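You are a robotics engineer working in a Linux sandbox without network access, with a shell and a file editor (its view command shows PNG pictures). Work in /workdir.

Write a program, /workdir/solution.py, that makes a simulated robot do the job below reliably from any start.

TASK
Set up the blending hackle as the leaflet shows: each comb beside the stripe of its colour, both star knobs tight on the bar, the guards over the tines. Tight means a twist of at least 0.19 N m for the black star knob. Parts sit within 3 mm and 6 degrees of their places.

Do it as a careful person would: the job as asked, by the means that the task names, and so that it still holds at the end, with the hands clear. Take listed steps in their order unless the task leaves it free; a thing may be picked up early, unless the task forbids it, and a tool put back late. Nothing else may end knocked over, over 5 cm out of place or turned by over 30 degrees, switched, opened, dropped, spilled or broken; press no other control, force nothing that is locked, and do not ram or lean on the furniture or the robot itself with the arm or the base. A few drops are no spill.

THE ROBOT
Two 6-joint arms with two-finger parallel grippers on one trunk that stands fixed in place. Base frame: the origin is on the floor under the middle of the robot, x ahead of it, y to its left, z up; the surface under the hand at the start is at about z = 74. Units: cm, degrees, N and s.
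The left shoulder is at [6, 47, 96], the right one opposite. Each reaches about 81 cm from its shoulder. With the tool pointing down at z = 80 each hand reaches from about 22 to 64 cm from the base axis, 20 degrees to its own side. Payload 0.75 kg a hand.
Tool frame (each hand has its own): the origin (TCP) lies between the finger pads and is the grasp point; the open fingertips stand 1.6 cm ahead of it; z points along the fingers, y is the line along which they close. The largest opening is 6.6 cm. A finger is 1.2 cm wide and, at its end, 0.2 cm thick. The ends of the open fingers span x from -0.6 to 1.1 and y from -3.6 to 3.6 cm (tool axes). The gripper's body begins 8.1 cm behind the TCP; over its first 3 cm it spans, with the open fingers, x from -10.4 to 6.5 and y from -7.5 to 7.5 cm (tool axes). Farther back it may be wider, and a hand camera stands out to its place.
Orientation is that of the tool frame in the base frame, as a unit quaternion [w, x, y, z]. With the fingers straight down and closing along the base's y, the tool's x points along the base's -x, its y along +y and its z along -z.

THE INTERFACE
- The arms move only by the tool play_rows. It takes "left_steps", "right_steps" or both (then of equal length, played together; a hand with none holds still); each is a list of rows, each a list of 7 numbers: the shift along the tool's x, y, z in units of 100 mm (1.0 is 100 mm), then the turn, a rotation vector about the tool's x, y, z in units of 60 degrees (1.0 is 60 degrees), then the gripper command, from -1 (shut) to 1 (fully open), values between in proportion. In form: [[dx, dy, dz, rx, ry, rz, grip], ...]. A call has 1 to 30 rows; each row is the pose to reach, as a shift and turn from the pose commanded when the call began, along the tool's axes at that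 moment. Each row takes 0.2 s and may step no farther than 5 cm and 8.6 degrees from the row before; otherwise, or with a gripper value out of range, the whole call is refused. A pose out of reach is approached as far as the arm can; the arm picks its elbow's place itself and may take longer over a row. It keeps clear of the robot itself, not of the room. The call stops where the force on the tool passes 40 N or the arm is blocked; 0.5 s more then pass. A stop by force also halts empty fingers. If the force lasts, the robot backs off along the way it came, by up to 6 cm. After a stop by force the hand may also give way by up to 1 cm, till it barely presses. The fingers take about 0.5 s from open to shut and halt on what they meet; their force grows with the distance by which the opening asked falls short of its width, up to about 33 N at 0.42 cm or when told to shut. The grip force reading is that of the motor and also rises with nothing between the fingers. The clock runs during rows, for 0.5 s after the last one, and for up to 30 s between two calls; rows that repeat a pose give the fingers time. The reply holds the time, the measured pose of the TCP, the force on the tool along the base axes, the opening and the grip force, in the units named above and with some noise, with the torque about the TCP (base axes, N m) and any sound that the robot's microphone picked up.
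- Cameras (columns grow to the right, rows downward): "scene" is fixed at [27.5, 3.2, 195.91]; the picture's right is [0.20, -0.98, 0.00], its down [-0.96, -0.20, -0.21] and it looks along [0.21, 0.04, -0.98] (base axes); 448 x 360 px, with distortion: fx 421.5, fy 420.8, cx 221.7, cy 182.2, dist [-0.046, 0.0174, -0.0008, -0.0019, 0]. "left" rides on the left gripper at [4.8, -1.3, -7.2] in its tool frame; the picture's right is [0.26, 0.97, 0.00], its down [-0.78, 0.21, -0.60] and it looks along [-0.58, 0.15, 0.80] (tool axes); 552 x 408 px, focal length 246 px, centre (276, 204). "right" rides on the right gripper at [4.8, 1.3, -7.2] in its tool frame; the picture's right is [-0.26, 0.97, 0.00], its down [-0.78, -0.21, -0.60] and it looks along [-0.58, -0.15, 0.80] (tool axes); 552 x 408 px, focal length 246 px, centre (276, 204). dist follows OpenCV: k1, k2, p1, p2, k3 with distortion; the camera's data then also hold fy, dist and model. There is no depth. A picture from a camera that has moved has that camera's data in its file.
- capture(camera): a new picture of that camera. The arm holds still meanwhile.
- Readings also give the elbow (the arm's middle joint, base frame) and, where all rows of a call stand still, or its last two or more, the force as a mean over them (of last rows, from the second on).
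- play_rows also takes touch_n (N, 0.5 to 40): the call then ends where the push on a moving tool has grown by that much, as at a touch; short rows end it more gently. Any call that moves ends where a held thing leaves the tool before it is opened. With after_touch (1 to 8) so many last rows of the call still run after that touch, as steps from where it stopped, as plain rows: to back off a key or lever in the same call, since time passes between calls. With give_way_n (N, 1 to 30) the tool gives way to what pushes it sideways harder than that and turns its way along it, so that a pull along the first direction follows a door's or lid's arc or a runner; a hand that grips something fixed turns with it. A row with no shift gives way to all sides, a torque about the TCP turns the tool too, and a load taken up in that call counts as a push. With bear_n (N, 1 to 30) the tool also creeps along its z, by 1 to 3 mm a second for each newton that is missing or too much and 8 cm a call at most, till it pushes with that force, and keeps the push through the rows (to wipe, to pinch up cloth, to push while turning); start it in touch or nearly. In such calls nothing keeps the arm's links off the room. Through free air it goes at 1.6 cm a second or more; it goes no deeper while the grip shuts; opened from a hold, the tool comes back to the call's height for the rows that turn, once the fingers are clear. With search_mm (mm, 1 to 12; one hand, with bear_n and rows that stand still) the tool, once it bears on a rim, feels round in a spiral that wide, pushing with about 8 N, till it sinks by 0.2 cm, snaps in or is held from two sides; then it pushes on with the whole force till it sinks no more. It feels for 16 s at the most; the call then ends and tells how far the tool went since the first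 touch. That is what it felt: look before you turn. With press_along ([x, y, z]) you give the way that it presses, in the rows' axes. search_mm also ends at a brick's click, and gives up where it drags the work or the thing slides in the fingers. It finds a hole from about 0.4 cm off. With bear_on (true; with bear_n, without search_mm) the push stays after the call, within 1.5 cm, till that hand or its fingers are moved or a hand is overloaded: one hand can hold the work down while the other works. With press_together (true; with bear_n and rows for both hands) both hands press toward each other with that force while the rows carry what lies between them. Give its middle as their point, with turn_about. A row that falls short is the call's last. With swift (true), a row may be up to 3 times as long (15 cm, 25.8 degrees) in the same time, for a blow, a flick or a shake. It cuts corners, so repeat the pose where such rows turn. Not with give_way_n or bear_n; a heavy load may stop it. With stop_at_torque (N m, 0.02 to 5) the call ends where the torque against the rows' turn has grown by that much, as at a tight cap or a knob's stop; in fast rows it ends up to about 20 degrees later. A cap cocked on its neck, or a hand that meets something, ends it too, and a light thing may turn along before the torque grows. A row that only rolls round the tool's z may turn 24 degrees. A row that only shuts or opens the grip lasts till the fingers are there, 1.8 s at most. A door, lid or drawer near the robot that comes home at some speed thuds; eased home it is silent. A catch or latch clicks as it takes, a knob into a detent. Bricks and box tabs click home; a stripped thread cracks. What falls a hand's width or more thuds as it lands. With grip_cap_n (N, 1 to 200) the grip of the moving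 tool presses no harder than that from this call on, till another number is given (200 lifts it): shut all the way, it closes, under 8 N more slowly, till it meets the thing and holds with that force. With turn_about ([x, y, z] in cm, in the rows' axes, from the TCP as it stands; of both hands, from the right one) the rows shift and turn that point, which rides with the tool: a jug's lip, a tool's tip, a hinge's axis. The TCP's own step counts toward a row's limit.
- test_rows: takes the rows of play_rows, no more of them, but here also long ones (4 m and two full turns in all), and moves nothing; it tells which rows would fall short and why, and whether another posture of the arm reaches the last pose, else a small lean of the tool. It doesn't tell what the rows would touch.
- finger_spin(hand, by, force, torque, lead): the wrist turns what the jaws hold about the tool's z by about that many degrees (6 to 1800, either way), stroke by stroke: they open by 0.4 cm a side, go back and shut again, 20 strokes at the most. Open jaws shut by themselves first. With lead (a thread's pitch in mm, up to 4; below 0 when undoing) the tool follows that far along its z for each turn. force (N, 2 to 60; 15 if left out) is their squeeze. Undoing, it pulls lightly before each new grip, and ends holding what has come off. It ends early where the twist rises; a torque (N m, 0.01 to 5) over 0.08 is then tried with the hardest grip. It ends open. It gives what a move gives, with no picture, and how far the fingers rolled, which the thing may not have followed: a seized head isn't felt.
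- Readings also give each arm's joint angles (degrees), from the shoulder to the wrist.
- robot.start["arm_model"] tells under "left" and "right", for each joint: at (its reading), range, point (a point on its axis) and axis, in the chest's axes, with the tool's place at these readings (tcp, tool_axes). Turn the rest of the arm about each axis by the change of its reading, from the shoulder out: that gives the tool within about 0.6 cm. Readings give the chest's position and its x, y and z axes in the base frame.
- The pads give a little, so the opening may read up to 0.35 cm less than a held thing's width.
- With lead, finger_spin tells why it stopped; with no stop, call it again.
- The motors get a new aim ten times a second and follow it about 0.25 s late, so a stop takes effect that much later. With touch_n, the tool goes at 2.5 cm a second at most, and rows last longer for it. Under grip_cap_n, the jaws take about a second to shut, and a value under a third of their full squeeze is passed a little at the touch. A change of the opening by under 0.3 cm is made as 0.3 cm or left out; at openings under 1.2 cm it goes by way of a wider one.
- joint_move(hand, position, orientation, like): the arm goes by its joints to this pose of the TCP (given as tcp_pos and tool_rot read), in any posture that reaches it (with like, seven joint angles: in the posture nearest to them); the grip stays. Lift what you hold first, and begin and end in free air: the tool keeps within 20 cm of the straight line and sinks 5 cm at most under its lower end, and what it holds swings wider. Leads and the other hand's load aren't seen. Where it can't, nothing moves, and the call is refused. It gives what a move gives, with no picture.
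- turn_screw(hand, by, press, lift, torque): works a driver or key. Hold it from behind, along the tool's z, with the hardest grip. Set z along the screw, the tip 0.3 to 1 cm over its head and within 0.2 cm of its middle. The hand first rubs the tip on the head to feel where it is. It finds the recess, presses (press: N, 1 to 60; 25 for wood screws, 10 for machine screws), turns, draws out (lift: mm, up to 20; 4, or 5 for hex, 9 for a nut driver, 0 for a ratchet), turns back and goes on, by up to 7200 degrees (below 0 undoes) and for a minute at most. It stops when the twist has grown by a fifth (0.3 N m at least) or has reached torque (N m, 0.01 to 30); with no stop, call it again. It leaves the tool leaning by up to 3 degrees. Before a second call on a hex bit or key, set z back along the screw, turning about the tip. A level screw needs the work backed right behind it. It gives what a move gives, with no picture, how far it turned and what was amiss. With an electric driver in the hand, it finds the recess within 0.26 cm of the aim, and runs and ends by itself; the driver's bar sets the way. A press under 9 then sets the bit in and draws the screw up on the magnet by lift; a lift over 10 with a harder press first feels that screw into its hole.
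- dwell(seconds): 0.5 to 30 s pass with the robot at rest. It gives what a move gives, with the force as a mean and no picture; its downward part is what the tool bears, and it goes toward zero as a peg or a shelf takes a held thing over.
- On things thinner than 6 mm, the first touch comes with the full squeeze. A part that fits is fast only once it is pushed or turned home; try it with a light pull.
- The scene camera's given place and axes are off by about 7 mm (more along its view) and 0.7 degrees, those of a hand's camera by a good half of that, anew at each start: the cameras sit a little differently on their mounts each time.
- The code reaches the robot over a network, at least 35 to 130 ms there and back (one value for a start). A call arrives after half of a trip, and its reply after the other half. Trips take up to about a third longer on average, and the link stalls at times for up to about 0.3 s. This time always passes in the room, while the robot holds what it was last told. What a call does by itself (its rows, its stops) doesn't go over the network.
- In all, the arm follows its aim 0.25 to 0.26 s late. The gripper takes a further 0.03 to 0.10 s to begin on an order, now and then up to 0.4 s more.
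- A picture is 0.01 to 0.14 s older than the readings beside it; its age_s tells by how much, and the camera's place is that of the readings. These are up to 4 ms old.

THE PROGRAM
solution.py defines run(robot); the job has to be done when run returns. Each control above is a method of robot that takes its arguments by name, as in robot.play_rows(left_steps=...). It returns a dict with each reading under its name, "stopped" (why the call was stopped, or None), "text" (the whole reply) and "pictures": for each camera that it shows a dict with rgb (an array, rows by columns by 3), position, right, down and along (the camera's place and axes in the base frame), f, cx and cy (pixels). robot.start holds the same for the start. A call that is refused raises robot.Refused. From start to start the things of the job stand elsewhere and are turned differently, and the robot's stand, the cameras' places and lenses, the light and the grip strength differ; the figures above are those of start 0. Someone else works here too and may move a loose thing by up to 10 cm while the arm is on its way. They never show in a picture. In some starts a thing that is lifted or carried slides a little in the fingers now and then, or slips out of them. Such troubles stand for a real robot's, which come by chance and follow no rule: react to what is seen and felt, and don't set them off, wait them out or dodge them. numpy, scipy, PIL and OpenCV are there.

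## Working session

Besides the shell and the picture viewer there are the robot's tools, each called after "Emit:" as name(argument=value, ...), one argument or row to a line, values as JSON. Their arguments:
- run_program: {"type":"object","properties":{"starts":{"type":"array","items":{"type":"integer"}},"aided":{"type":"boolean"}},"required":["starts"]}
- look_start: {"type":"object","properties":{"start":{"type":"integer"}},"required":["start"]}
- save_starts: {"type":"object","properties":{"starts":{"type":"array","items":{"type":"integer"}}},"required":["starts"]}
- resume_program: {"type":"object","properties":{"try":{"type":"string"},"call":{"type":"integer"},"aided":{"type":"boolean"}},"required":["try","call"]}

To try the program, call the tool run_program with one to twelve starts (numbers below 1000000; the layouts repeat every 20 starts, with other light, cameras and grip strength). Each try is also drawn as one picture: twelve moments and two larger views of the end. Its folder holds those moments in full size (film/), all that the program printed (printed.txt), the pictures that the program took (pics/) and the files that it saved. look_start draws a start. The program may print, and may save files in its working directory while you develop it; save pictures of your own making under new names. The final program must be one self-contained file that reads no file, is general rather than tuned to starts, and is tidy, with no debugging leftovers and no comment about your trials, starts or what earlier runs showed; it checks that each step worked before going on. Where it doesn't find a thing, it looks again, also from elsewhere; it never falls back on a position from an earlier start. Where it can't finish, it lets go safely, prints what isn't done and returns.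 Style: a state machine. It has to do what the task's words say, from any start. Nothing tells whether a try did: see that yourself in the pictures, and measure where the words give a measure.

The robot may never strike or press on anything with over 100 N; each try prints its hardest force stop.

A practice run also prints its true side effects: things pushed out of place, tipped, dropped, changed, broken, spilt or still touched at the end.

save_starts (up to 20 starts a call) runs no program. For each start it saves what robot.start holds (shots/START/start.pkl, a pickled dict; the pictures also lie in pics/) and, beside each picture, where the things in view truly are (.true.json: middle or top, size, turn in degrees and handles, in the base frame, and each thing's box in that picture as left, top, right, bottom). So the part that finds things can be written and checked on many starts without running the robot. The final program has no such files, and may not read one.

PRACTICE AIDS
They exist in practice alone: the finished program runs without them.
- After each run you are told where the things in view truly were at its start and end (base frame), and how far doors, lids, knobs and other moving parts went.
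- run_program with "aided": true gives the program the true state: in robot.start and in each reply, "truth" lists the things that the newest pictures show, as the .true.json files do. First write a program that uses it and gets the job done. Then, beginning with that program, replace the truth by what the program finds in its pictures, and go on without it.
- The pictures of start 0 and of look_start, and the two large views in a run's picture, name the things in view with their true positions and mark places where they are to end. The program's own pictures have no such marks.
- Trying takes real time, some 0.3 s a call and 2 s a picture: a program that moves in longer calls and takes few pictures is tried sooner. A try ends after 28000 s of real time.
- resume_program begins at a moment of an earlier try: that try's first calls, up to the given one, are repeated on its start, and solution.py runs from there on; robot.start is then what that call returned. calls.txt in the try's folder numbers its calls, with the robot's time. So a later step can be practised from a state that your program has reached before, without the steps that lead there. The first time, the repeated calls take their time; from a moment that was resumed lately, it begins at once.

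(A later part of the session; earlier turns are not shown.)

```bash
cd /workdir && cat src/30_arm.py
```

```text
# ------------------------------------------------------------------ the arms

SHOULDER = np.array([6.0, 47.0, 96.0])
UPPER_ARM, ELBOW_SET, FOREARM, HAND = 30.0, 5.955, 30.0, 19.97
JOINT_LOW = np.array([-170, -45, 33, -115, 14, -168])
JOINT_HIGH = np.array([170, 66, 150, 115, 122, 168])
STIFFNESS = np.array([1.2, 4.0, 5.0, 0.8, 2.5, 0.15])  # N m a degree
OPEN = 6.6
TABLE = 74.0
DOWN = np.diag([-1.0, 1.0, -1.0, 1.0])
TIPS = shift(0.47, 0.0, 1.6)
CAMERAS = {
    "left": frame([[0.2563, -0.7758, -0.5765], [0.9666, 0.2055, 0.1531], [0, -0.5965, 0.8026]], [4.858, -1.2, -7.138]),
    "right": frame([[-0.2562, -0.7756, -0.5769], [0.9666, -0.2054, -0.1531], [0, -0.5969, 0.8024]],
                   [4.865, 1.263, -7.223]),
}
# How far the terms of an arm's error model may stray: base, flange, joint zeros, waves of the big joints, links.
ERROR_SIGMA = np.r_[[0.3] * 6, [0.15] * 3, [0.3] * 3, 1, 1, 1, 2.5, 1.5, 2.5, [0.45] * 6, 0.3, 0.3]


def hand_pose(point, heading, lean=0.0, towards=None):
    """The tool with its fingertips at the point, its camera facing the heading and its fingers leaning.

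    They point away from the wrist towards the heading, unless another bearing is given."""
    towards = heading if towards is None else towards
    return shift(*point) @ turn(z=towards) @ turn(y=-lean) @ turn(z=heading - towards) @ DOWN @ inverse(TIPS)


def forward(shoulder, angles, stretch=(0.0, 0.0)):
    waist, lift, elbow, roll, pitch, spin = angles
    return (shift(*shoulder) @ turn(z=waist) @ turn(y=lift) @ shift(ELBOW_SET, 0, UPPER_ARM + stretch[0])
            @ turn(y=elbow) @ shift(z=FOREARM + stretch[1]) @ turn(z=roll) @ turn(y=pitch) @ turn(z=spin)
            @ shift(z=HAND))


def backward(shoulder, pose):
    """The joint angles for a tool pose; for one out of reach, those of the straight arm."""
    wrist = pose[:3, 3] - HAND * pose[:3, 2] - shoulder
    upper, span = np.hypot(UPPER_ARM, ELBOW_SET), np.linalg.norm(wrist)
    bend = np.arctan2(ELBOW_SET, UPPER_ARM)
    cosines = (upper ** 2 + span ** 2 - FOREARM ** 2) / (2 * upper * span), \
        (span ** 2 - upper ** 2 - FOREARM ** 2) / (2 * upper * FOREARM)
    inner, outer = np.arccos(np.clip(cosines, -1, 1))
    waist, lift, elbow = np.degrees([np.arctan2(wrist[1], wrist[0]),
                                     np.arctan2(np.hypot(*wrist[:2]), wrist[2]) - inner - bend, outer + bend])
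    rest = (turn(z=waist) @ turn(y=lift + elbow))[:3, :3].T @ pose[:3, :3]
    hand = np.arctan2(rest[1, 2], rest[0, 2]), np.arccos(np.clip(rest[2, 2], -1, 1)), np.arctan2(rest[2, 1], -rest[2, 0])
    return np.r_[waist, lift, elbow, np.degrees(hand)]


def in_range(angles):
    return bool(((angles > JOINT_LOW) & (angles < JOINT_HIGH)).all())


def finger_rows(width):
    """Samples along the dark outline of the two open fingertips."""
    rows = []
    for side in (1, -1):
        front, rear = np.array([[0.964, side * (width / 2 + 0.031), 1.672], [-0.016, side * (width / 2 - 0.019), 1.555]])
        for a, b, outward in ((front, front + [0.609, side * 1.275, -3], [1, 0, 0.6]), (front, rear, [0, -side, 0.5]),
                              (rear, rear + [-1.053, side * 0.285, -3], [-0.3, -side, 0])):
            rows.append(edge_rows(a, b, outward, -GREY, CAMERAS["left"][:3, 3], spacing=0.013))
    return np.vstack(rows)


def finger_body(side, levels):
    return Convex([[x, side * y, z] for z, xs, ys in levels for x in xs for y in ys])


FINGERS = {side: [finger_body(side, [(1.72, (-0.08, 1.02), (-0.05, 0.1)), (-4.2, (-2.15, 2.25), (0.45, 2.6))]),
                  finger_body(side, [(-4.05, (-2.1, 2.35), (0.4, 2.5)), (-4.7, (-2.3, 3.0), (0.4, 2.65)),
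                                     (-6.2, (-2.8, 2.95), (0.4, 2.75))])] for side in (1, -1)}


PALM = box(16.9, 15, -18, -8.1, x=-1.95)


def finger_screens(pose, width):
    return [(pose @ shift(y=side * width / 2), bodies) for side, bodies in FINGERS.items()]


class Trouble(Exception):
    """A step did not work."""


class Arm:
    """One arm. Its poses are those of the real fingers: the motor readings corrected by an error model."""

    def __init__(self, robot, name):
        self.robot, self.name = robot, name
        self.side = 1 if name == "left" else -1
        self.shoulder = SHOULDER * [1, self.side, 1]
        self.errors = np.zeros(len(ERROR_SIGMA))
        self.mount = CAMERAS[name]
        self.gains = np.ones(3)
        self.opening = OPEN
        self.part = self.hold = self.taken = None  # what it holds; how that lies in it now, and did at first
        self.read(robot.start)
        self.resume()

    def read(self, reply):
        w, x, y, z = reply[self.name + "_tool_rot"]
        joints = np.delete(reply[self.name + "_joint angles"], 2) * [-self.side, 1, 1, -self.side, 1, -self.side]
        axes = Rotation.from_quat([x, y, z, w]).as_matrix() + forward(self.shoulder, joints)[:3, :3]
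        self.angles = backward(self.shoulder, frame(axes, reply[self.name + "_tcp_pos"]))
        self.width = reply[self.name + "_grip_width"]
        self.reply = reply

    def pose_at(self, angles, errors=None):
        errors = self.errors if errors is None else errors
        wave = np.radians(2 * (angles[:3] - [-35 * self.side, 35, 70]))
        angles = angles + errors[12:18] + np.r_[errors[18:21] * np.sin(wave) + errors[21:24] * (np.cos(wave) - 1), 0, 0, 0]
        base = moved(shift(*self.shoulder), errors[:6])
        return moved(base @ forward(np.zeros(3), angles, errors[24:26]), errors[6:12])

    @property
    def pose(self):
        return self.pose_at(self.angles)

    @property
    def tips(self):
        return (self.pose @ TIPS)[:3, 3]

    def solve(self, pose):
        """The joint angles that put the real fingers at this pose."""
        ideal = angles = backward(self.shoulder, pose)
        aim = pose
        for _ in range(3):
            aim = pose @ inverse(self.pose_at(angles)) @ forward(self.shoulder, angles)
            angles = backward(self.shoulder, aim)
        angles[5] = ideal[5] + wrap(angles[5] - ideal[5])
        return angles

    def reaches(self, pose):
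        return in_range(self.solve(pose))

    def nearest(self, pose):
        """The pose, tipped about the fingertips towards the shoulder as far as the arm's length needs."""
        tips = (pose @ TIPS)[:3, 3]
        radial = flat(*tips, self.bearing(tips))
        for lean in range(40):
            tipped = radial @ turn(y=-lean) @ inverse(radial) @ pose
            if self.solve(tipped)[2] > JOINT_LOW[2] + 1:
                break
        return tipped

    def bearing(self, point):
        return np.degrees(np.arctan2(point[1] - self.shoulder[1], point[0] - self.shoulder[0]))

    def distance(self, point):
        return np.linalg.norm(point[:2] - self.shoulder[:2])

    def slack(self, angles):
        """How far each joint sags under its order, and how far friction lets it trail."""
        lift, fore = np.radians([angles[1], angles[1] + angles[2]])
        load = 5.4 * np.sin(lift + 0.17) + 2.9 * np.sin(fore)
        return (np.array([0, 0.2 + 0.14 * load, 0.35, 0, 0, 0]),
                np.array([0.06, 0.16 + 0.095 * abs(load), 0.2, 0.06, 0.06, 0.06]))

    def levers(self, angles):
        """For each joint, its torque for a unit force on the fingertips along each of the base axes."""
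        tips = [(forward(self.shoulder, angles + step) @ TIPS)[:3, 3] for step in np.r_[np.zeros((1, 6)), 1e-3 * np.eye(6)]]
        return np.degrees(np.array(tips[1:]) - tips[0]) * 10

    def order_for(self, angles, way, push=None):
        sag, trail = self.slack(angles)
        strain = 0 if push is None else self.levers(angles) @ push / STIFFNESS
        return forward(self.shoulder, angles - sag + way * trail + strain)

    def push(self):
        """The force of the fingertips, told by how far the joints stay from their orders."""
        sag, trail = self.slack(self.angles)
        strain = backward(self.shoulder, self.aim) + sag - self.way * trail - self.angles
        weight = 1 / (0.15 + 0.3 * trail[:5]) / STIFFNESS[:5]
        return np.linalg.lstsq(self.levers(self.angles)[:5] * weight[:, None],
                               (strain * STIFFNESS)[:5] * weight, rcond=None)[0]

    def twist(self):
        """The torque about the fingers' direction, in N m."""
        return abs(self.pose[:3, 2] @ self.reply[self.name + "_torque"])

    def resume(self):
        """Takes up from the readings after the robot has moved or stopped by itself."""
        self.way, self.drawn = np.zeros(6), False
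        self.aim = self.order_for(self.angles, self.way)

    def orders(self, path, push):
        """The orders that lead the joints along a path, each joint with the lead that its friction needs."""
        orders, before, turned = [], self.angles, self.angles[1]
        for angles in path:
            moving = np.abs(angles - before) > 0.04
            if moving[1] and (angles[1] - before[1]) * self.way[1] <= 0:
                turned = before[1]
            self.way = np.where(moving, np.sign(angles - before), self.way)
            before = np.where(moving, angles, before)
            orders.append(self.order_for(angles, self.way, push))
        self.drawn = abs(before[1] - turned) >= min(2.5, np.ptp(np.r_[self.angles[1], path[:, 1]]) / 2)
        return orders

    def settle(self):
        """Tells from the readings after a free move where the motors' aim really is.

        A shoulder that turned back at the very end may have stuck anywhere within its friction."""
        ways = [self.way] if self.drawn else [np.r_[self.way[0], way, self.way[2:]] for way in np.linspace(-1, 1, 9)]
        drifts = np.array([difference(self.aim, self.order_for(self.angles, way)) for way in ways])
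        sizes = np.linalg.norm(drifts[:, :3], axis=1)
        if sizes.min() > 1.6:
            raise Trouble(f"something is in the {self.name} hand's way")
        self.way = ways[sizes.argmin()]
        self.aim = moved(self.aim, drifts[sizes.argmin()] * (1.0 if sizes.min() > 0.5 else 0.6))

    def route(self, stations, speed=3.5, straight=True):
        """Joint angles for rows through the stations, at a speed in cm a row, slowing down at the end."""
        dense, last = [self.angles], self.pose
        for station in stations:
            step = difference(last, station)
            count = int(max(np.linalg.norm(step[:3]) / 2, np.linalg.norm(step[3:]) / 6)) + 1
            if straight:
                dense += [self.solve(moved(last, step * k / count)) for k in range(1, count + 1)]
            else:
                dense += list(np.linspace(dense[-1], self.solve(station), count + 1)[1:])
            last = station
        dense = np.array(dense)
        if not in_range(dense[-1]):
            raise Trouble(f"the {self.name} hand can't reach there")
        poses = [forward(self.shoulder, angles) for angles in dense]
        steps = np.array([difference(a, b) for a, b in zip(poses, poses[1:])])
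        lengths = np.maximum(np.linalg.norm(steps[:, :3], axis=1), np.linalg.norm(steps[:, 3:], axis=1) / 2.2)
        marks = np.r_[0, np.cumsum(np.maximum(lengths, 0.25 * np.abs(np.diff(dense, axis=0)).max(1)) + 1e-6)]
        stops, pace = [marks[-1]], min(speed, 0.12)
        while stops[-1] - pace > 0:
            stops.append(stops[-1] - pace)
            pace = min(speed, 2.5 * pace)
        return np.array([[np.interp(stop, marks, joint) for joint in dense.T] for stop in stops[::-1]])

    def go(self, *stations, speed=3.5, straight=True, **options):
        return drive({self: self.route(stations, speed, straight)}, **options)

    def view(self, picture=None):
        picture = picture or self.robot.capture(camera=self.name)["pictures"][self.name]
        view = View(picture, self.pose @ self.mount, self.gains)
        view.arm, view.angles = self, self.angles
        view.screens = finger_screens(self.pose, self.width)
        return view

    def balance(self, view):
        """Sets the camera's gains so that the table has its usual colour."""
        pixels = view.project(np.dstack([Plan((33, -45), (62, 45), 0.5).grid, np.full((58, 180), TABLE)]))
        colours = view.sample(cv2.blur(view.rgb, (5, 5)), pixels)[view.inside(pixels)] + 1
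        logs = np.log(colours)
        warm, green = logs[:, 0] - logs[:, 2], logs[:, 1] - (logs[:, 0] + logs[:, 2]) / 2
        table = (np.abs(warm - 0.08) < 0.2) & (green > 0.06) & (colours[:, 1] > 60)
        if table.sum() > 200:
            change = np.array([132, 142, 127]) / np.median(colours[table], 0)
            self.gains = self.gains * change
            view.rgb, view.shades = np.minimum(view.rgb * change, 255 * self.gains.min()).astype(np.float32), {}

    def find_fingers(self, picture):
        """Measures the camera's place on the gripper from the open fingers in its picture."""
        rows = finger_rows(self.width)
        fit = fit_pose([View(picture, CAMERAS[self.name])], lambda eye: rows, np.eye(4), [0.35] * 3 + [0.25] * 3,
                       (24, 24, 16, 10, 6, 4, 3, 2))
        self.mount = inverse(fit.pose) @ CAMERAS[self.name]
        return fit.share > 0.8


def drive(paths, free=True, push=None, pause=False, may_stop=False, **options):
    """Leads arms along paths of joint angles, all at once. Tells whether they got through.

    With pause the fingers first go to their ordered opening. A free move is one that touches nothing."""
    count = max(len(path) for path in paths.values())
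    orders = {}
    for arm, path in paths.items():
        marks = np.linspace(len(path), 1, count)[::-1] - 1
        orders[arm] = [arm.aim] + arm.orders(np.transpose([np.interp(marks, range(len(path)), joint)
                                                           for joint in np.transpose(path)]), push)
    rows = [{arm: arm.aim for arm in paths}] * pause
    for index in range(count):
        steps = {arm: difference(*poses[index:index + 2]) for arm, poses in orders.items()}
        parts = int(max(max(np.linalg.norm(step[:3]) / 4.7, np.linalg.norm(step[3:]) / 8.4) for step in steps.values())) + 1
        rows += [{arm: moved(orders[arm][index], step * k / parts) for arm, step in steps.items()}
                 for k in range(1, parts + 1)]
    done = all(play(rows[first:first + 30], may_stop, **options) for first in range(0, len(rows), 30))
    if done and free:
        for arm in paths:
            arm.settle()
    return done


def grip(arms, opening):
    for arm in arms:
        arm.opening = opening
    play([{arm: arm.aim for arm in arms}] * 2)


def play(rows, may_stop=False, **options):
    """Sends rows, each an order for the same arms, to the motors."""
    for arm in rows[0]:
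        grip = float(np.clip(2 * arm.opening / OPEN - 1, -1, 1))
        options[arm.name + "_steps"] = [(difference(arm.aim, row[arm]) / [10, 10, 10, 60, 60, 60]).tolist() + [grip]
                                        for row in rows]
    reply = arm.robot.play_rows(**options)
    for arm, order in rows[-1].items():
        arm.read(reply)
        arm.aim = order
        if reply["stopped"]:
            arm.resume()
    if reply["stopped"] and not may_stop:
        raise Trouble(f"the {arm.name} arm was stopped: {reply['stopped']}")
    return not reply["stopped"]


class Calibration:
    """A Kalman filter over both arms' error models and the places of the things that lie flat on the table."""

    def __init__(self, arms):
        self.arms = arms
        self.values = np.zeros(2 * len(ERROR_SIGMA))
        self.covariance = np.diag(np.tile(ERROR_SIGMA, 2) ** 2)
        self.marks = {}

    def add(self, name, pose):
        """Starts a landmark anew near this pose."""
        if name not in self.marks:
            self.marks[name] = len(self.values), pose[2, 3]
            self.values, self.covariance = np.pad(self.values, (0, 3)), np.pad(self.covariance, (0, 3))
        own = slice(self.marks[name][0], self.marks[name][0] + 3)
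        self.values[own] = pose[0, 3], pose[1, 3], yaw_of(pose)
        self.covariance[own], self.covariance[:, own] = 0, 0
        self.covariance[own, own] = np.diag([10.0, 10.0, 20.0]) ** 2

    def loosen(self, name, cm, degrees):
        """Allows for a landmark having crept."""
        own = self.marks[name][0] + np.arange(3)
        self.covariance[own, own] += np.square([cm, cm, degrees])

    def place(self, name, values=None):
        first, height = self.marks[name]
        x, y, yaw = (self.values if values is None else values)[first:first + 3]
        return flat(x, y, height, yaw)

    def update(self, name, view, fit):
        """Takes in a sighting of a landmark, and puts the view's camera where the new model has it."""
        arm, size = view.arm, len(ERROR_SIGMA)
        seen = inverse(view.pose) @ fit.pose
        own = size * self.arms.index(arm) + np.arange(size)
        used = np.r_[own, self.marks[name][0] + np.arange(3)]
        noise = 4 * fit.covariance + np.diag([0.1, 0.1, 0.15, 0.8, 0.8, 0.3]) ** 2

        def misfit(values):
            return difference(self.place(name, values), arm.pose_at(view.angles, values[own]) @ arm.mount @ seen)

        for fresh in (False, True):
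            values = self.values
            for _ in range(2):
                slopes, now = np.zeros((6, len(values))), misfit(values)
                slopes[:, used] = np.array([misfit(values + 1e-3 * step) - now
                                            for step in np.eye(len(values))[used]]).T * 1e3
                surprise = now + slopes @ (self.values - values)
                weight = np.linalg.inv(slopes @ self.covariance @ slopes.T + noise)
                gain = self.covariance @ slopes.T @ weight
                values = self.values - gain @ surprise
            self.surprise = surprise @ weight @ surprise
            if self.surprise < 30:
                self.values, self.covariance = values, self.covariance - gain @ slopes @ self.covariance
                break
            if not fresh:
                self.add(name, flat(*fit.pose[:2, 3], self.marks[name][1], yaw_of(fit.pose)))
        for number, each in enumerate(self.arms):
            each.errors = self.values[size * number:size * (number + 1)].copy()
        view.move_to(arm.pose_at(view.angles) @ arm.mount)
        return view.pose @ seen
```

```bash
cd /workdir && cat src/40_parts.py src/50_room.py
```

```text
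# ------------------------------------------------------------------ the parts

RED_CHANNEL, GREEN_CHANNEL = np.array([1.0, 0, 0]), np.array([0, 1.0, 0])
WARM = np.array([1.0, 0, -1.0])

# The block's frame: origin in the middle of its top, x along it, the blue stripe towards +y.
BLOCK_TOP, BLOCK_LENGTH, BLOCK_WIDTH = 77.6, 29.0, 9.6
POCKET_X, POCKET_Y, POCKET_DEPTH = (-6.75, -2.25, 2.25, 6.75), 1.7, 1.2
STUD_X, STUD_TOP, STRIPE_Y = 12.2, 2.1, 3.76
BLOCK_ROWS = [(0, 0, BLOCK_LENGTH, BLOCK_WIDTH, RED_CHANNEL, 1), (0, STRIPE_Y, 17.56, 0.88, RED_CHANNEL, -1),
              (0, -STRIPE_Y, 17.56, 0.88, GREEN_CHANNEL, -1),
              *[(x, POCKET_Y, 4.1, 1.91, RED_CHANNEL, -1) for x in POCKET_X],
              *[(x, -POCKET_Y, 4.1, 1.91, GREEN_CHANNEL, -1) for x in POCKET_X]]
TRAY_TOP, TRAY_FLOOR, TRAY_SIZE, TRAY_RIM = 75.3, 74.6, np.array([33.9, 26.0]), 0.52


def block_model(eye):
    return np.vstack([rectangle_rows(x, y, 0, length, width, colour, eye, sign)
                      for x, y, length, width, colour, sign in BLOCK_ROWS])


def tray_model(eye):
    (length, width), rim = TRAY_SIZE, TRAY_RIM
    outer = outline_rows([box(length, width, TABLE - TRAY_TOP, 0)], eye, WARM)
    rows = [outer]
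    for axis, side in itertools.product((0, 1), (1, -1)):
        inward, half = -side * np.eye(3)[axis], np.r_[TRAY_SIZE / 2 - rim, 0]
        middle, along = -inward * half, np.eye(3)[1 - axis] * half
        middle[2] = TRAY_FLOOR - TRAY_TOP if inward @ (eye - middle) > 0 else 0
        rows.append(edge_rows(middle - along, middle + along, inward, WARM, eye))
    return np.vstack(rows)


def search_block(views):
    plan = Plan((16, -36), (78, 32), 0.4)
    top = [(0, 0, BLOCK_LENGTH, BLOCK_WIDTH, 1.0), (0, STRIPE_Y, 18, 0.9, -1), (0, -STRIPE_Y, 18, 0.9, -1)]
    around = [(0, 0, BLOCK_LENGTH + 6, BLOCK_WIDTH + 6, 1.0), (0, 0, BLOCK_LENGTH, BLOCK_WIDTH, -1.0)]
    layers = [(plan.layer(views, "wood", BLOCK_TOP), top), (plan.layer(views, "table", BLOCK_TOP), around),
              (plan.layer(views, "blue", BLOCK_TOP), [(0, STRIPE_Y, 18, 0.9, 4)]),
              (plan.layer(views, "red", BLOCK_TOP), [(0, -STRIPE_Y, 18, 0.9, 4)])]
    return [flat(x, y, BLOCK_TOP, yaw) for _, x, y, yaw in plan.search(layers, np.arange(-180, 180, 4), 3)]


def with_blue_left(view, block):
    """The block's pose, turned round if its bluer stripe lies on the wrong side."""
    warmth = []
    for y in (STRIPE_Y, -STRIPE_Y):
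        points = apply(block, np.linspace((-8, y, 0), (8, y, 0), 33))
        colours = view.sample(view.rgb, view.project(points))[view.shows(points)] + 8
        warmth.append(np.log(colours[:, 0] / colours[:, 2]).mean() if len(colours) else 0.4)
    return block if warmth[0] < warmth[1] else block @ turn(z=180)


def search_tray(views, side):
    plan = Plan((15, side * 35 - 35), (85, side * 35 + 35), 0.4)
    length, width = TRAY_SIZE
    rim = [(0, 0, length + 0.6, width + 0.6, 2), (0, 0, length - 1.8, width - 1.8, -2)]
    inner = [(0, 0, length - 2, width - 2, 1), (0, 0, length - 7, width - 7, -1)]
    outer = [(0, 0, length + 6, width + 6, 1), (0, 0, length + 1, width + 1, -1)]
    layers = [(plan.layer(views, shade, TRAY_TOP), shape) for shade, shape in
              (("wood", rim), ("grey", inner), ("table", outer))]
    score, x, y, yaw = plan.search(layers, np.arange(-24, 25, 2))[0]
    return score, flat(x, y, TRAY_TOP, yaw)


# A comb's frame: origin between the tines where the fingertips take it, x along the row of tines.
COMB_GRIP, COMB_HEIGHT = 6.7, 9.2
COMB_COLOURS = {"blue": np.array([0.5, -1.5, 1.0]), "red": np.array([0.8, -1.6, 0.8])}
COMB_CORE = [box(3.76, 1.56, 0.12 - COMB_GRIP, 1.1 - COMB_GRIP), box(3.76, 0.66, 1.09 - COMB_GRIP, 3.1 - COMB_GRIP)]
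COMB_SUNK = [box(3.8, 1.6, 1.1 - COMB_GRIP, 1.15 - COMB_GRIP), box(3.82, 0.62, 1.14 - COMB_GRIP, 3.2 - COMB_GRIP)]
COMB_BODIES = [box(4.05, 1.85, -COMB_GRIP, 1.25 - COMB_GRIP), box(4.05, 0.95, 1.2 - COMB_GRIP, 3.25 - COMB_GRIP),
               box(3.7, 0.32, 3.25 - COMB_GRIP, COMB_HEIGHT - COMB_GRIP)]


def comb_model(colour, core=COMB_CORE):
    def model(eye):
        rows = outline_rows(core, eye, COMB_COLOURS[colour], rounding=0.12, spacing=0.01)
        enter, leave = COMB_BODIES[2].pierce(eye, rows[:, :3])
        return rows[enter > leave]
    return model


def comb_search(colour):
    def search(views, low, high):
        plan = Plan(low, high, 0.2)
        layer = plan.layer(views, colour, TRAY_FLOOR + 0.3, TRAY_FLOOR + 1.4, TRAY_FLOOR + 2.5, unseen=-1)
        shape = [(0, 0, 4, 0.9, 1.0), (0, 0, 4.8, 2.2, -0.15)]
        return [flat(x, y, TRAY_FLOOR + COMB_GRIP, yaw)
                for score, x, y, yaw in plan.search([(layer, shape)], np.arange(0, 180, 10), 6, (3, 2)) if score > -0.3]
    return search


# The frames of the bar, a guard and a knob: origin in the middle of the top, x along the part or through a lobe.
BAR_LENGTH, BAR_WIDTH, BAR_HEIGHT = 27.2, 2.3, 1.2
GUARD_LENGTH, GUARD_WIDTH, GUARD_HEIGHT = 19.2, 1.6, 2.6
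KNOB_RADIUS, KNOB_HEIGHT = 1.32, 1.8
BAR_BODIES = [box(BAR_LENGTH, BAR_WIDTH, -BAR_HEIGHT, 0)]
GUARD_BODIES = [box(GUARD_LENGTH, GUARD_WIDTH, -GUARD_HEIGHT, 0)]
KNOB_BODIES = [Convex(np.vstack([ring(KNOB_RADIUS, z, 6, phase) for z in (-1.12, -0.06) for phase in (6.3, -6.3)]
                                + [ring(1.23, 0, 12, 15)])), prism(0.68, -KNOB_HEIGHT, -1.11, 12)]


def bar_model(eye):
    holes = [circle_rows(x, 0, 0, 0.37, GREY, 12) * np.r_[np.ones(12), 0] for x in (STUD_X, -STUD_X)]
    return np.vstack([outline_rows(BAR_BODIES, eye, GREY, False), crease_rows(BAR_BODIES, eye, GREY), *holes])


def guard_model(eye):
    return np.vstack([outline_rows(GUARD_BODIES, eye, GREY, False), crease_rows(GUARD_BODIES, eye, GREY)])


def knob_model(eye):
    rows = [outline_rows(KNOB_BODIES, eye, -GREY, spacing=0.01)]
    if unit(eye)[2] > 0.2:
        rows.append(circle_rows(0, 0, 0, 0.325, -GREY, 12))
    return np.vstack(rows)


def disc(radius):
    return cv2.getStructuringElement(cv2.MORPH_ELLIPSE, (2 * int(radius) + 1,) * 2)


def search_bar(views, low, high):
    plan = Plan(low, high, 0.3)
    light, wood, table = (plan.layer(views, shade, TABLE + 2) for shade in ("light", "wood", "table"))
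    ridge = np.sqrt(cv2.morphologyEx(light, cv2.MORPH_TOPHAT, disc(2.4 / plan.cell))) - np.maximum(wood, table) / 2
    strip = [(0, 0, BAR_LENGTH, BAR_WIDTH, 1.3), (0, 0, BAR_LENGTH + 4, BAR_WIDTH + 1.5, -0.3)]
    return [flat(x, y, TABLE + 2, yaw) for _, x, y, yaw in plan.search([(ridge, strip)], np.arange(0, 180, 3), 5)]


def search_guards(views, low, high):
    plan = Plan(low, high, 0.25)
    wood = plan.layer(views, "wood", TRAY_TOP + 0.6, TRAY_TOP + 1.5, unseen=-1)
    light = plan.layer(views, "light", TRAY_TOP + 2, unseen=-1)
    ridge = np.sqrt(cv2.morphologyEx(light, cv2.MORPH_TOPHAT, disc(2 / plan.cell))) + 0.3 * wood
    strip = [(0, 0, GUARD_LENGTH, GUARD_WIDTH, 2), (0, 0, GUARD_LENGTH + 3, GUARD_WIDTH + 1.8, -0.8)]
    return [flat(x, y, TRAY_TOP + GUARD_HEIGHT, yaw)
            for _, x, y, yaw in plan.search([(ridge, strip)], np.arange(0, 180, 3), 6, (9, 2))]


def search_knobs(views, low, high):
    """Spots from which it gets lighter in all directions."""
    plan, spots = Plan(low, high, 0.2), 0
    for view in views:
        light = np.log(cv2.GaussianBlur(plan.layer([view], "light", TRAY_FLOOR + 1.3), (0, 0), 1) + 1.4)
        light[plan.layer([view], "free", TRAY_FLOOR + 1.3) < 0.5] = np.nan
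        rises = [np.subtract(*(ndimage.shift(light, radius * way, order=0, cval=np.nan) for radius in (1.9, 0.9)))
                 for way in ring(1 / plan.cell, 0, 12)[:, :2]]
        near = 1 / (1 + (np.linalg.norm(plan.grid - view.eye[:2], axis=2) / 30) ** 4)
        spots = spots + near * np.maximum(np.clip(np.nan_to_num(rises) / 0.2, -1, 1).mean(0), 0) ** 3
    return [flat(x, y, TRAY_FLOOR + KNOB_HEIGHT, 0)
            for score, x, y, _ in plan.search([(spots, [(0, 0, 0.6, 0.6, 1)])], [0], 4) if score > 0.35]


def search_edge(views):
    """Where the table begins."""
    plan = Plan((12, -45), (48, 45), 0.25)
    table = np.sum([np.clip(plan.layer([view], "table", TABLE), -0.3, 1) for view in views], (0, 2))
    rise = np.convolve(table, np.repeat([1, -1], 8), "same")
    return plan.grid[8 + rise[8:-8].argmax(), 0, 0] - plan.cell / 2


class Kind:
    """A sort of thing: its shape, how it is found and fitted in pictures, and how the fingers take it.

    variants are other first guesses for a fit; width is what the shut fingers read on it, depth how far
    under its origin their tips go, play how much it shifts in them as they shut, and symmetry is the turn
    about its upright that leaves it the same."""

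    def __init__(self, name, colour, bodies, model, search=None, variants=(), width=0.0, depth=0.0, play=(), symmetry=180):
        self.name, self.colour, self.bodies, self.model, self.search = name, colour, bodies, model, search
        self.variants, self.width, self.depth, self.play = [np.eye(4), *variants], width, depth, play
        self.symmetry, self.turns = symmetry, (0, 180) if symmetry == 180 else range(0, 360, 15)
        self.seated_model = model
        self.skin = np.vstack([np.linspace(a, b, int(np.linalg.norm(b - a) / 0.7) + 2)
                               for body in bodies for a, b, _, _ in body.edges])
        self.size, self.height = np.ptp(self.skin, axis=0), -self.skin[:, 2].min()
        self.opening = width + 1.4

    def grasps(self, lean, x=0.0):
        """Tool poses in the thing's frame."""
        return [turn(z=angle) @ hand_pose((x, 0, -self.depth), 0, lean) for angle in self.turns]

    def squared(self, hold):
        """A pose in the tool's frame after the flat pads have shut on the thing and set it straight."""
        tips = TIPS[:3, 3]
        pinched = apply(inverse(hold), tips) * ([0, 0, 1] if self.symmetry < 180 else [1, 0, 1])
        up = unit(hold[:3, 2] * [1, 0, 1])
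        along = unit(np.cross(hold[:3, 1] * (1 if self.symmetry < 180 else [0, 1, 0]), up))
        result = frame(np.c_[along, np.cross(up, along), up], apply(hold, pinched) * [1, 0, 1])
        return result @ shift(*-pinched)

    def fit(self, view, guess, reaches, screens=()):
        """Fits a loose thing of this kind near the guess. Edges round another colour don't count."""
        sigma = [1.5, 1.5, 0.7, 3, 3, min(20, 120 / self.size[0])]
        fit = best_fit([view], self.model, [guess @ variant for variant in self.variants], sigma, reaches, screens, 0.9)
        inside = view.cover([(fit.pose, self.bodies[:1])]) & (view.shade("free") > 0) & ~view.cover(screens)
        if inside.any() and view.shade(self.colour)[inside].mean() < -0.7:
            fit.share = 0.0
        return fit


def comb_kind(colour):
    kind = Kind(colour + " comb", colour, COMB_BODIES, comb_model(colour), comb_search(colour), (turn(z=25), turn(z=-25)),
                0.17, 0.0, (0.15, 0.08, 0.2, 0.8, 2, 1))
    kind.seated_model = comb_model(colour, COMB_SUNK)
    return kind


BLOCK = Kind("block", "wood", [box(BLOCK_LENGTH, BLOCK_WIDTH, TABLE - BLOCK_TOP, -0.02)], block_model)
TRAY = Kind("tray", "grey", [box(*TRAY_SIZE, TABLE - TRAY_TOP, 0)], tray_model)
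BLUE_COMB, RED_COMB = comb_kind("blue"), comb_kind("red")
BAR = Kind("bar", "grey", BAR_BODIES, bar_model, search_bar, (shift(x=2.5), shift(x=-2.5)), 2.26, 0.75, (0.3, 0.5, 0.5, 2, 3, 3))
GUARD = Kind("guard", "wood", GUARD_BODIES, guard_model, search_guards, (shift(x=2), shift(x=-2)), 1.5, 1.1,
             (0.3, 0.3, 0.3, 2, 3, 3))
KNOB = Kind("knob", "black", KNOB_BODIES, knob_model, search_knobs,
            [turn(z=20), turn(z=40), *(turn(z=72 * k) @ shift(x=0.8) for k in range(5))], 2.5, 0.75,
            (0.3, 0.3, 0.15, 3, 3, 15), 60)

# Where the parts belong, in the block's frame and in the leaflet's order.
TINE_TOP, GUARD_ROOF = COMB_HEIGHT - POCKET_DEPTH, 0.6
SEATS = {BLUE_COMB: [shift(x, POCKET_Y, COMB_GRIP - POCKET_DEPTH) for x in POCKET_X],
         RED_COMB: [shift(x, -POCKET_Y, COMB_GRIP - POCKET_DEPTH) for x in POCKET_X],
         BAR: [shift(z=BAR_HEIGHT)],
         KNOB: [shift(x, 0, BAR_HEIGHT + KNOB_HEIGHT) for x in (STUD_X, -STUD_X)],
         GUARD: [shift(0, y, TINE_TOP + GUARD_ROOF) for y in (POCKET_Y, -POCKET_Y)]}


class Part:
    """A part with its pose: in the base frame while it is loose, in the block's frame once it is fitted."""

    def __init__(self, kind, pose):
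        self.kind, self.pose = kind, pose


# ------------------------------------------------------------------ what is where

WIDE, NEAR = (12, 9, 6, 4, 3, 2, 1.5), (6, 4, 3, 2, 1.5)  # how far, in pixels, the rounds of a fit look for edges
WORK_DEPTH = 35.0  # things are put no farther than this behind the table's edge
GROUND = Plan((10, -80), (90, 70), 0.25)
LOOKOUTS = [((29, 35, 106), 0, 10), ((42, 52, 104), -90, 0), ((42, 35, 104), -90, 0), ((38, 17, 104), -90, 5)]


def level(pose):
    return flat(*pose[:3, 3], yaw_of(pose))


def lookout(arm, number, survey=0):
    """Where a hand looks from; each further survey does so from somewhere else."""
    point, heading, lean = LOOKOUTS[number]
    swing = np.sin(2.0 * survey)
    point = np.add(point, [4 * swing, 3 * np.sin(3.7 * survey), -3 * abs(swing)])
    return hand_pose(point * [1, arm.side, 1], (heading + 12 * swing) * arm.side, lean)


class Room:
    """The table and the things on it, as the hand cameras have shown them."""

    def __init__(self, robot):
        self.arms = self.left, self.right = Arm(robot, "left"), Arm(robot, "right")
        self.calibration = Calibration(self.arms)
        self.edge = self.block = self.bare = None
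        self.surveys = 0
        self.trays, self.loose, self.fitted = {}, [], []

    def things(self, but=()):
        """Pose and kind of all that rests on the table, leaving out the given parts and kinds."""
        found = [(pose, TRAY, None) for pose in self.trays.values()] + [(p.pose, p.kind, p) for p in self.loose]
        if self.block is not None:
            found += [(self.block, BLOCK, None)] + [(self.block @ p.pose, p.kind, p) for p in self.fitted]
        return [(pose, kind) for pose, kind, part in found if kind not in but and (part is None or part not in but)]

    def screens(self, but=()):
        held = [(arm.pose @ arm.hold, arm.part.kind) for arm in self.arms if arm.part and arm.part not in but]
        return [(pose, kind.bodies) for pose, kind in self.things([TRAY, *but]) + held]

    def obstacles(self, but=()):
        return np.vstack([apply(pose, kind.skin) for pose, kind in self.things(but)])

    def open_ground(self, but=(), bare=False):
        """A function that tells how far level points, given as complex numbers, lie from the things.

        With bare, all that was not seen to be the table's bare top counts as a thing too."""
        free = self.bare.copy() if bare else np.ones_like(self.bare)
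        for pose, kind in self.things(but):
            GROUND.paint(free, apply(pose, kind.skin), 0)
        gaps = GROUND.cell * np.subtract(*(cv2.distanceTransform(mask, cv2.DIST_L2, 5) for mask in (free, 1 - free)))
        return lambda points: gaps[GROUND.cells(points.real, points.imag)]

    def free_spots(self, kind, wish):
        """Poses in which a part can stand free on the table; the roomiest and nearest to the wish first."""
        steps, half = np.arange(-25.0, 26.0), (kind.size[0] - kind.size[1]) / 2
        offsets, gap, spots = np.add.outer(steps, 1j * steps).ravel(), self.open_ground(bare=True), []
        centres = complex(*wish[:2, 3]) + offsets
        for yaw in (0, 8, -8, 16, -16):
            spine = np.linspace(-half, half, 2 + int(2 * half)) * np.exp(1j * np.radians(yaw_of(wish) + yaw))
            room = gap(centres[:, None] + spine).min(1) - kind.size[1] / 2
            cost = np.abs(offsets) + 0.15 * abs(yaw) + 6 * np.maximum(2.0 - room, 0)
            spots += [(cost[k], flat(centres[k].real, centres[k].imag, TABLE + kind.height, yaw_of(wish) + yaw))
                      for k in np.argsort(cost + 1e3 * (room < 0.4))[:80] if room[k] >= 0.4]
        return [pose for _, pose in sorted(spots, key=lambda spot: spot[0])]

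    def see_block(self, view):
        """Finds the block in the view. Gives its pose as this view has it, or None."""
        screens, fit = self.screens([BLOCK]), None
        if self.block is not None:
            fit = fit_pose([view], block_model, self.block, [1, 1, 0.5, 2, 2, 3], NEAR, screens)
            if fit.share < 0.75:
                fit = fit_pose([view], block_model, self.block, [2, 2, 1, 3, 3, 5], (16, *WIDE), screens)
        searched = fit is None or fit.share < 0.7
        if searched:
            fit = best_fit([view], block_model, search_block([view]), [3, 3, 1.5, 4, 4, 8], WIDE)
            fit = fit_pose([view], block_model, with_blue_left(view, fit.pose), [1, 1, 1, 3, 3, 3], NEAR, screens)
        if fit.share < 0.7 or fit.count < (40 if searched else 12):
            return None
        if "block" not in self.calibration.marks:
            self.calibration.add("block", flat(*fit.pose[:2, 3], BLOCK_TOP, yaw_of(fit.pose)))
        self.calibration.loosen("block", 0.03, 0.07)
        seen = self.calibration.update("block", view, fit)
        self.block = self.calibration.place("block")
        return fit_pose([view], block_model, seen, [0.5, 0.5, 0.2, 0.2, 0.2, 1], (2, 1.5),
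                        self.screens([BLOCK]), self.block).pose

    def see_tray(self, view, side):
        name, sigma, fit = f"tray {side}", [3, 3, 1.5, 3, 3, 5], None
        if side in self.trays:
            fit = fit_pose([view], tray_model, self.trays[side], sigma, WIDE)
        if fit is None or fit.share < 0.6:
            fit = fit_pose([view], tray_model, search_tray([view], side)[1], sigma, WIDE)
        if fit.share > 0.6 and fit.count > 40:
            if side not in self.trays:
                self.calibration.add(name, flat(*fit.pose[:2, 3], TRAY_TOP, yaw_of(fit.pose)))
            self.calibration.update(name, view, fit)
            self.trays[side] = self.calibration.place(name)

    def look_round(self):
        """Looks over the whole table from both sides and finds everything anew."""
        self.loose, views = [], []
        for number in range(len(LOOKOUTS)):
            last = number == len(LOOKOUTS) - 1
            for arms in ([[arm] for arm in self.arms] if last else [self.arms]):
                drive({arm: arm.route([lookout(arm, number, self.surveys)], straight=False) for arm in arms})
                for arm in arms:
                    views.append(arm.view())
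                    if number == 0 and self.edge is None:
                        arm.balance(views[-1])
                    if not last:
                        self.see_tray(views[-1], arm.side)
                    if number > 0:
                        self.see_block(views[-1])
                    if last:
                        arm.go(lookout(arm, number - 1), straight=False)
        self.surveys += 1
        if self.block is None:
            raise Trouble("the block is not to be seen")
        self.trays = {side: self.calibration.place(f"tray {side}") for side in self.trays}
        for view in views:
            view.move_to(view.arm.pose_at(view.angles) @ view.arm.mount)
        self.edge = self.edge or search_edge(views)
        for view in views:
            view.hide(self.screens())
        self.bare = (GROUND.layer(views, "table", TABLE, unseen=-1) > -0.3).astype(np.uint8)
        GROUND.paint(self.bare, apply(self.block, box(BLOCK_LENGTH + 4, BLOCK_WIDTH + 4, 0, 1).corners), 1)
        self.bare = cv2.morphologyEx(self.bare, cv2.MORPH_CLOSE, disc(1 / GROUND.cell))
        self.bare[GROUND.grid[..., 0] < self.edge + 0.5] = 0
        for kind in (BLUE_COMB, RED_COMB, BAR, GUARD, KNOB):
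            parts = self.spot(kind, views)
            self.loose += parts
            for view in views:
                view.hide([(part.pose, kind.bodies) for part in parts])

    def spot(self, kind, views):
        """The loose parts of a kind that these views show."""
        fits = []
        for guess in kind.search(views, (self.edge + 0.5, -66), (self.edge + 46, 58)):
            points = apply(guess, kind.model(np.array([0.0, 10.0, 30.0]))[:, :3])
            ranked = sorted(views, key=lambda v: -v.shows(points).mean() / np.linalg.norm(v.eye - guess[:3, 3]))
            fits.append(max((kind.fit(view, guess, NEAR) for view in ranked[:3]), key=Fit.worth))
        parts = []
        for fit in sorted(fits, key=Fit.worth, reverse=True):
            middle = apply(fit.pose, [kind.skin.mean(0)])
            if fit.share > 0.55 and fit.count > 12 and not any(
                    body.distance(apply(inverse(part.pose), middle))[0] < 0.8 for part in parts for body in kind.bodies):
                parts.append(Part(kind, fit.pose))
        return parts[:len(self.empty_seats(kind))]

    def empty_seats(self, kind):
        return [seat for seat in SEATS[kind] if not any(apart(seat, part.pose) < 1 and part.kind is kind
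                                                        for part in self.fitted)]
```

```bash
cd /workdir && cat src/60_tow.py src/70_hands.py
```

```text
# ------------------------------------------------------------------ planning the block's way

SAFE = 87.8  # a hand and what it holds clear everything above this height
LEAN, BAR_LEAN = 12.0, 22.0  # of the fingers; leaning away from the tines keeps them off these
STROKE = 38.0  # a knob is turned from this far before the block's axis to this far past it
BAR_GRIP, GUARD_GRIP = 10.6, 5.5  # how far from their middles these are held
RELAY = 10.8  # how far behind the block's middle the hands pass things to each other


class Tow:
    """Plans the pulls on the block's studs that bring it to where both arms can work on it.

    Level points and directions are complex numbers here."""

    STEP, SWING = 2.0, 29.0  # cm of a step; how far from the pulled stud the block pivots
    OUTLINE = np.r_[np.add.outer(np.linspace(-14.7, 14.7, 25), [5j, -5j]).ravel(),
                    np.add.outer(np.linspace(-5j, 5j, 9), [14.7, -14.7]).ravel()]

    def __init__(self, room, but=()):
        self.room, self.gap = room, room.open_ground([BLOCK, *but])

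    @staticmethod
    def overreach(arm, tips, z, heading, lean=LEAN):
        back, up = (HAND + TIPS[2, 3]) * np.array([np.sin(np.radians(lean)), np.cos(np.radians(lean))])
        return np.hypot(np.abs(tips - back * heading - complex(*arm.shoulder[:2])), z + up - arm.shoulder[2]) - 58.5

    def fault(self, centre, axis):
        """By how many cm the block misses a good place for the work."""
        left, right = self.room.arms
        axis = np.where(axis.imag < 0, -axis, axis)
        outline, relay = centre[:, None] + axis[:, None] * self.OUTLINE, centre - 1j * RELAY * axis
        faults = [self.room.edge + 1.2 - outline.real.min(1), 1.2 - self.gap(outline).min(1),
                  self.overreach(right, relay, TABLE, axis, 28),
                  self.overreach(left, relay + BAR_GRIP * axis, SAFE, -axis, BAR_LEAN),
                  self.overreach(right, relay - BAR_GRIP * axis, SAFE, axis, BAR_LEAN)]
        for side in (1, -1):
            row, stroke = centre + side * 1j * POCKET_Y * axis, np.exp(side * 1j * np.radians(STROKE))
            faults += [self.overreach(left, row + POCKET_X[0] * axis, BLOCK_TOP + 7, -axis, 30),
                       self.overreach(right, row - GUARD_GRIP * axis, SAFE + 1.5, axis),
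                       self.overreach(left, centre + STUD_X * axis, BLOCK_TOP + 4, -axis * stroke),
                       self.overreach(right, centre - STUD_X * axis, BLOCK_TOP + 4, axis * stroke)]
        return np.linalg.norm(np.maximum(faults, 0), axis=0)

    def plan(self):
        """The fault that the best series of pulls leaves, and its first pull: arm, stud, heading, length."""
        block, edge = self.room.block, self.room.edge
        centre, axis = np.array([complex(*block[:2, 3])]), np.array([complex(*block[:2, 0])])
        outline = centre + axis * self.OUTLINE
        least_gap, rear = min(self.gap(outline).min() - 0.25, 0.3), max(outline.real.max() + 0.3, edge + WORK_DEPTH)
        pulls = np.array(list(itertools.product((1, -1), (1, -1), range(0, 360, 15))))
        cost, first = np.zeros(1), np.zeros((1, 4))
        fault = self.fault(centre, axis)[0]
        best = 3 * fault, fault, None
        for depth in range(5 if fault > 0.9 else 0):
            node, pull = np.divmod(np.arange(len(centre) * len(pulls)), len(pulls))
            state, reached = (centre[node], axis[node], cost[node] + 1, first[node], pulls[pull]), []
            for length in self.STEP * np.arange(1, 9):
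                centre, axis, cost, first, pull = state
                side, end, heading = pull.T
                way, stud = np.exp(1j * np.radians(heading)), centre + end * STUD_X * axis
                radial = stud - (SHOULDER[0] + 1j * side * SHOULDER[1])
                outward = (way * radial.conj()).real / np.abs(radial)
                lean = 2.8 * np.maximum(np.abs(radial) + self.STEP * np.maximum(outward, 0) - 58.5, 0)
                axis = axis * np.exp(1j * end * self.STEP * (way / axis).imag / self.SWING)
                centre = stud + self.STEP * way - end * STUD_X * axis
                outline = centre[:, None] + axis[:, None] * self.OUTLINE
                gap = self.gap(outline).min(1)
                cost = cost + self.STEP * (0.05 + 0.008 * lean * np.abs(outward) + 0.3 * np.maximum(outward, 0)
                                           + 0.15 * np.maximum(1.5 - gap, 0))
                first = first if depth else np.c_[pull, np.full(len(pull), length)]
                fine = ((lean < 32) & (lean * np.abs(outward) < 23) & (outward < 0.7) & (gap > least_gap)
                        & (centre.real > edge + 4.5) & (outline.real.min(1) > max(edge - 7, 19))
                        & (outline.real.max(1) < rear))
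                state = [values[fine] for values in (centre, axis, cost, first, pull)]
                reached.append(state)
            centre, axis, cost, first, _ = (np.concatenate(values) for values in zip(*reached))
            if len(centre) == 0:
                break
            fault = self.fault(centre, axis)
            winner = (cost + 3 * fault).argmin()
            if cost[winner] + 3 * fault[winner] < best[0]:
                best = cost[winner] + 3 * fault[winner], fault[winner], first[winner]
            order = np.argsort(cost + 0.6 * fault)
            cells = np.c_[centre.real / 1.2, centre.imag / 1.2, np.angle(axis ** 2, deg=True) / 9][order].round()
            keep = order[np.sort(np.unique(cells, axis=0, return_index=True)[1])[:500]]
            centre, axis, cost, first = centre[keep], axis[keep], cost[keep], first[keep]
        return best[1:]


# ------------------------------------------------------------------ handling the parts

RETREAT = 4.5  # a hand looks at a part from this far before its grasp
CLOSE = (20, 14, *WIDE[1:])  # the reaches of a fit from that near


def spiral(radius):
    """Level shifts that wind outward to the radius and come back to the middle."""
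    angles = np.linspace(0, 6 * np.pi, 25)
    return [shift(*radius * angle / angles[-1] * np.array([np.cos(angle), np.sin(angle)])) for angle in angles] + [shift()]


class Hands(Room):
    """Moves the hands among the things; takes parts, carries them, fits them and sets them down."""

    def holders(self):
        return [arm for arm in self.arms if arm.part]

    @staticmethod
    def lowest(arm, pose):
        """The height of the lowest point of the hand at this pose, with what it holds."""
        shapes = [*finger_screens(pose, arm.opening), (pose, [PALM])]
        if arm.part:
            shapes.append((pose @ arm.hold, arm.part.kind.bodies))
        return min(apply(place, body.corners)[:, 2].min() for place, bodies in shapes for body in bodies)

    def raised(self, arm, pose):
        for _ in range(2):
            pose = arm.nearest(shift(z=max(0, SAFE - self.lowest(arm, pose))) @ pose)
        return pose

    def travel(self, goals):
        """Leads the hands to their goals, high over all things. Two hands with one part go straight."""
        paths = {}
        for arm, goal in goals.items():
            ends = [arm.solve(self.raised(arm, pose)) for pose in (arm.pose, goal)]
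            way = np.linspace(*ends, 2 if len(self.holders()) == 2 else 8)
            paths[arm] = arm.route([*(self.raised(arm, arm.pose_at(angles)) for angles in way), goal],
                                   2.5 if arm.part else 3.5)
        drive(paths)

    @staticmethod
    def rise(arms, height):
        drive({arm: arm.route([arm.nearest(shift(z=height) @ arm.pose)], 1.2) for arm in arms})

    def park(self, *arms):
        away = [arm for arm in arms if apart(arm.pose, lookout(arm, 0)) > 2]
        if away:
            self.travel({arm: lookout(arm, 0) for arm in away})

    def make_way(self, arm):
        self.park(*(other for other in self.arms if other is not arm))

    @staticmethod
    def clearance(pose, opening, obstacles):
        return min(body.distance(apply(inverse(place), obstacles)).min()
                   for place, bodies in [*finger_screens(pose, opening), (pose, [PALM])] for body in bodies)

    def easiest(self, arm, poses, opening, but=(), tipping=20.0):
        """The number of the tool pose that suits best, or None. The hand may be tipped so far to reach it."""
        obstacles, costs = self.obstacles(but), []
        for wanted in poses:
            pose = arm.nearest(wanted)
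            angles, tipped = arm.solve(pose), np.linalg.norm(difference(wanted, pose)[3:])
            cost = np.inf
            if in_range(angles) and tipped <= tipping and abs(angles[5]) < 150:
                gap = min(self.clearance(shift(z=z) @ pose, opening, obstacles) for z in (0, 1.5, 3))
                cost = tipped / 8 + abs(angles[5]) / 90 + abs(angles[5] - arm.angles[5]) / 300 + 6 * max(0.7 - gap, 0)
            costs.append(cost)
        return int(np.argmin(costs)) if min(costs) < 12 else None

    def grasp_for(self, arm, part, grasps):
        best = self.easiest(arm, [part.pose @ grasp for grasp in grasps], part.kind.opening, [part])
        return None if best is None else grasps[best]

    def sight(self, arm, part):
        """The pose of a loose part as the hand before it sees it."""
        view, kind = arm.view(), part.kind
        screens = self.screens([part])
        fit = kind.fit(view, part.pose, CLOSE, screens)
        if fit.share < 0.7:
            view.hide(screens)
            guesses = kind.search([view], part.pose[:2, 3] - 8, part.pose[:2, 3] + 8)[:3]
            fit = max([fit, *(kind.fit(view, guess, WIDE) for guess in guesses)], key=Fit.worth)
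        if fit.share < 0.55 or fit.count < 15:
            raise Trouble(f"the {kind.name} is not where it was")
        turned = yaw_of(fit.pose) - yaw_of(part.pose)
        return fit.pose @ turn(z=wrap(turned, kind.symmetry) - turned)

    def take(self, part, choices):
        """Takes a loose part; choices tells for each hand that is to hold it the grasps to choose from."""
        kind, seen = part.kind, None
        for _ in range(4):
            grasps = {arm: self.grasp_for(arm, part, options) for arm, options in choices.items()}
            if any(grasp is None for grasp in grasps.values()):
                raise Trouble(f"the fingers can't get at the {kind.name}")
            hovers = {arm: arm.nearest(part.pose @ grasp @ shift(z=-RETREAT)) for arm, grasp in grasps.items()}
            if seen and all(within(arm.pose, hover, 2, 25) for arm, hover in hovers.items()):
                break
            for arm in choices:
                arm.opening = max(kind.opening, 4.0)
            self.travel(hovers)
            seen = {arm: self.sight(arm, part) for arm in choices}
            part.pose = next(iter(seen.values()))
        else:
            raise Trouble(f"the {kind.name} does not stay in one place")
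        grip(choices, kind.opening)
        drive({arm: arm.route([arm.nearest(shift(z=z) @ seen[arm] @ grasp) for z in (3, 0)], 1.2)
               for arm, grasp in grasps.items()})
        grip(choices, 0)
        if any(abs(arm.width - kind.width) > 0.35 for arm in choices):
            raise Trouble(f"the fingers did not get the {kind.name}")
        self.loose.remove(part)
        for arm in choices:
            arm.part = part
            arm.hold = arm.taken = kind.squared(inverse(arm.pose) @ seen[arm])
        self.rise(choices, 3)
        for arm in choices:
            self.see_held(arm, arm.view())

    def see_held(self, arm, view):
        """Measures how the part lies in the fingers."""
        kind, screens = arm.part.kind, self.screens([arm.part])
        fit = fit_pose([view], kind.model, arm.pose @ arm.hold, kind.play, WIDE, screens, arm.pose @ arm.taken)
        if fit.share < 0.7:
            slides = [TIPS @ shift(z=z) @ turn(y=angle) @ inverse(TIPS) for z in (0, 0.6) for angle in (0, 8, -8, 18, -18)]
            slid = best_fit([view], kind.model, [arm.pose @ slide @ arm.hold for slide in slides],
                            np.multiply(kind.play, [4, 1, 4, 1, 3, 1]), WIDE, screens)
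            if slid.worth() > 1.3 * fit.worth() and slid.share > 0.7:
                fit, arm.taken = slid, inverse(arm.pose) @ slid.pose
        if fit.share < 0.45 or abs(arm.width - kind.width) > 0.35:
            raise Trouble(f"the {kind.name} is not seen in the fingers")
        arm.hold = inverse(arm.pose) @ fit.pose

    def let_go(self):
        """Opens the hands that hold a part, lifts them off it and gives the part, which counts as loose."""
        arms = self.holders()
        part = arms[0].part
        part.pose = arms[0].pose @ arms[0].hold
        grip(arms, part.kind.opening)
        self.loose.append(part)
        for arm in arms:
            arm.part = None
        self.rise(arms, 3.5)
        return part

    def put_down(self, wish):
        """Stands the held part on free ground near the wish."""
        arms = self.holders()
        arm, kind = arms[0], arms[0].part.kind
        for spot in self.free_spots(kind, wish):
            ways = [spot @ turn(z=angle) for angle in kind.turns]
            best = self.easiest(arm, [way @ inverse(arm.hold) for way in ways], kind.opening, tipping=1)
            if best is not None and all(each.reaches(ways[best] @ inverse(each.hold)) for each in arms):
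                break
        else:
            raise Trouble(f"there is no room for the {kind.name}")
        self.travel({each: each.nearest(shift(z=1.5) @ ways[best] @ inverse(each.hold)) for each in arms})
        for each in arms:
            self.see_held(each, each.view())
        drive({each: each.route([shift(z=-0.15) @ ways[best] @ inverse(each.hold)], 0.6) for each in arms}, free=False)
        self.let_go()

    def see_seat(self, view, seat):
        block = self.see_block(view)
        if block is None:
            raise Trouble("the block is not where it was")
        return block @ seat

    def aim(self, seat, held=True):
        """Looks with each holding hand. Gives its pose with the part seated, and how far off that it is now."""
        goals, misses = {}, []
        for arm in self.holders():
            view = arm.view()
            if held:
                self.see_held(arm, view)
            place = self.see_seat(view, seat)
            goals[arm] = place @ inverse(arm.hold)
            foot = np.r_[apply(inverse(arm.hold), TIPS[:3, 3])[:2], -arm.part.kind.height]
            misses.append(apply(arm.pose @ arm.hold, foot) - apply(place, foot))
        return goals, np.array(misses)

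    def lower(self, seat, rim, rest=0.0, near=0.12):
        """Lowers the held part into its seat, from over the rim that it has to pass, to where it comes to rest.

        It is first brought this near to the seat's upright."""
        def move(shifts, speed, **options):
            drive({arm: arm.route([arm.nearest(step @ goal) for step in shifts], speed) for arm, goal in goals.items()},
                  **options)

        self.travel({arm: self.raised(arm, self.block @ seat @ inverse(arm.hold)) for arm in self.holders()})
        goals, misses = self.aim(seat)
        move([shift(z=max(misses[:, 2].min() - 1, rim + 1)), shift(z=rim + 1)], 1.5)
        for attempt in range(4):
            for _ in range(5):
                goals, misses = self.aim(seat)
                if np.linalg.norm(misses[:, :2], axis=1).max() < near and np.abs(misses[:, 2] - rim - 0.3).max() < 0.25:
                    break
                move([shift(z=rim + 0.3)], 0.5)
            search = [step @ shift(z=rim - 0.3) for step in spiral(0.15 + 0.1 * attempt)] if attempt else []
            move([shift(z=rim + 0.2), *search, shift(z=rest - 0.2)], 0.4, free=False)
            goals, misses = self.aim(seat, held=False)
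            if misses[:, 2].max() < min((rim + rest) / 2, rest + 0.45):
                return
            move([shift(z=rim + 0.7)], 0.6)
        raise Trouble(f"the {self.holders()[0].part.kind.name} does not go into its place")
```

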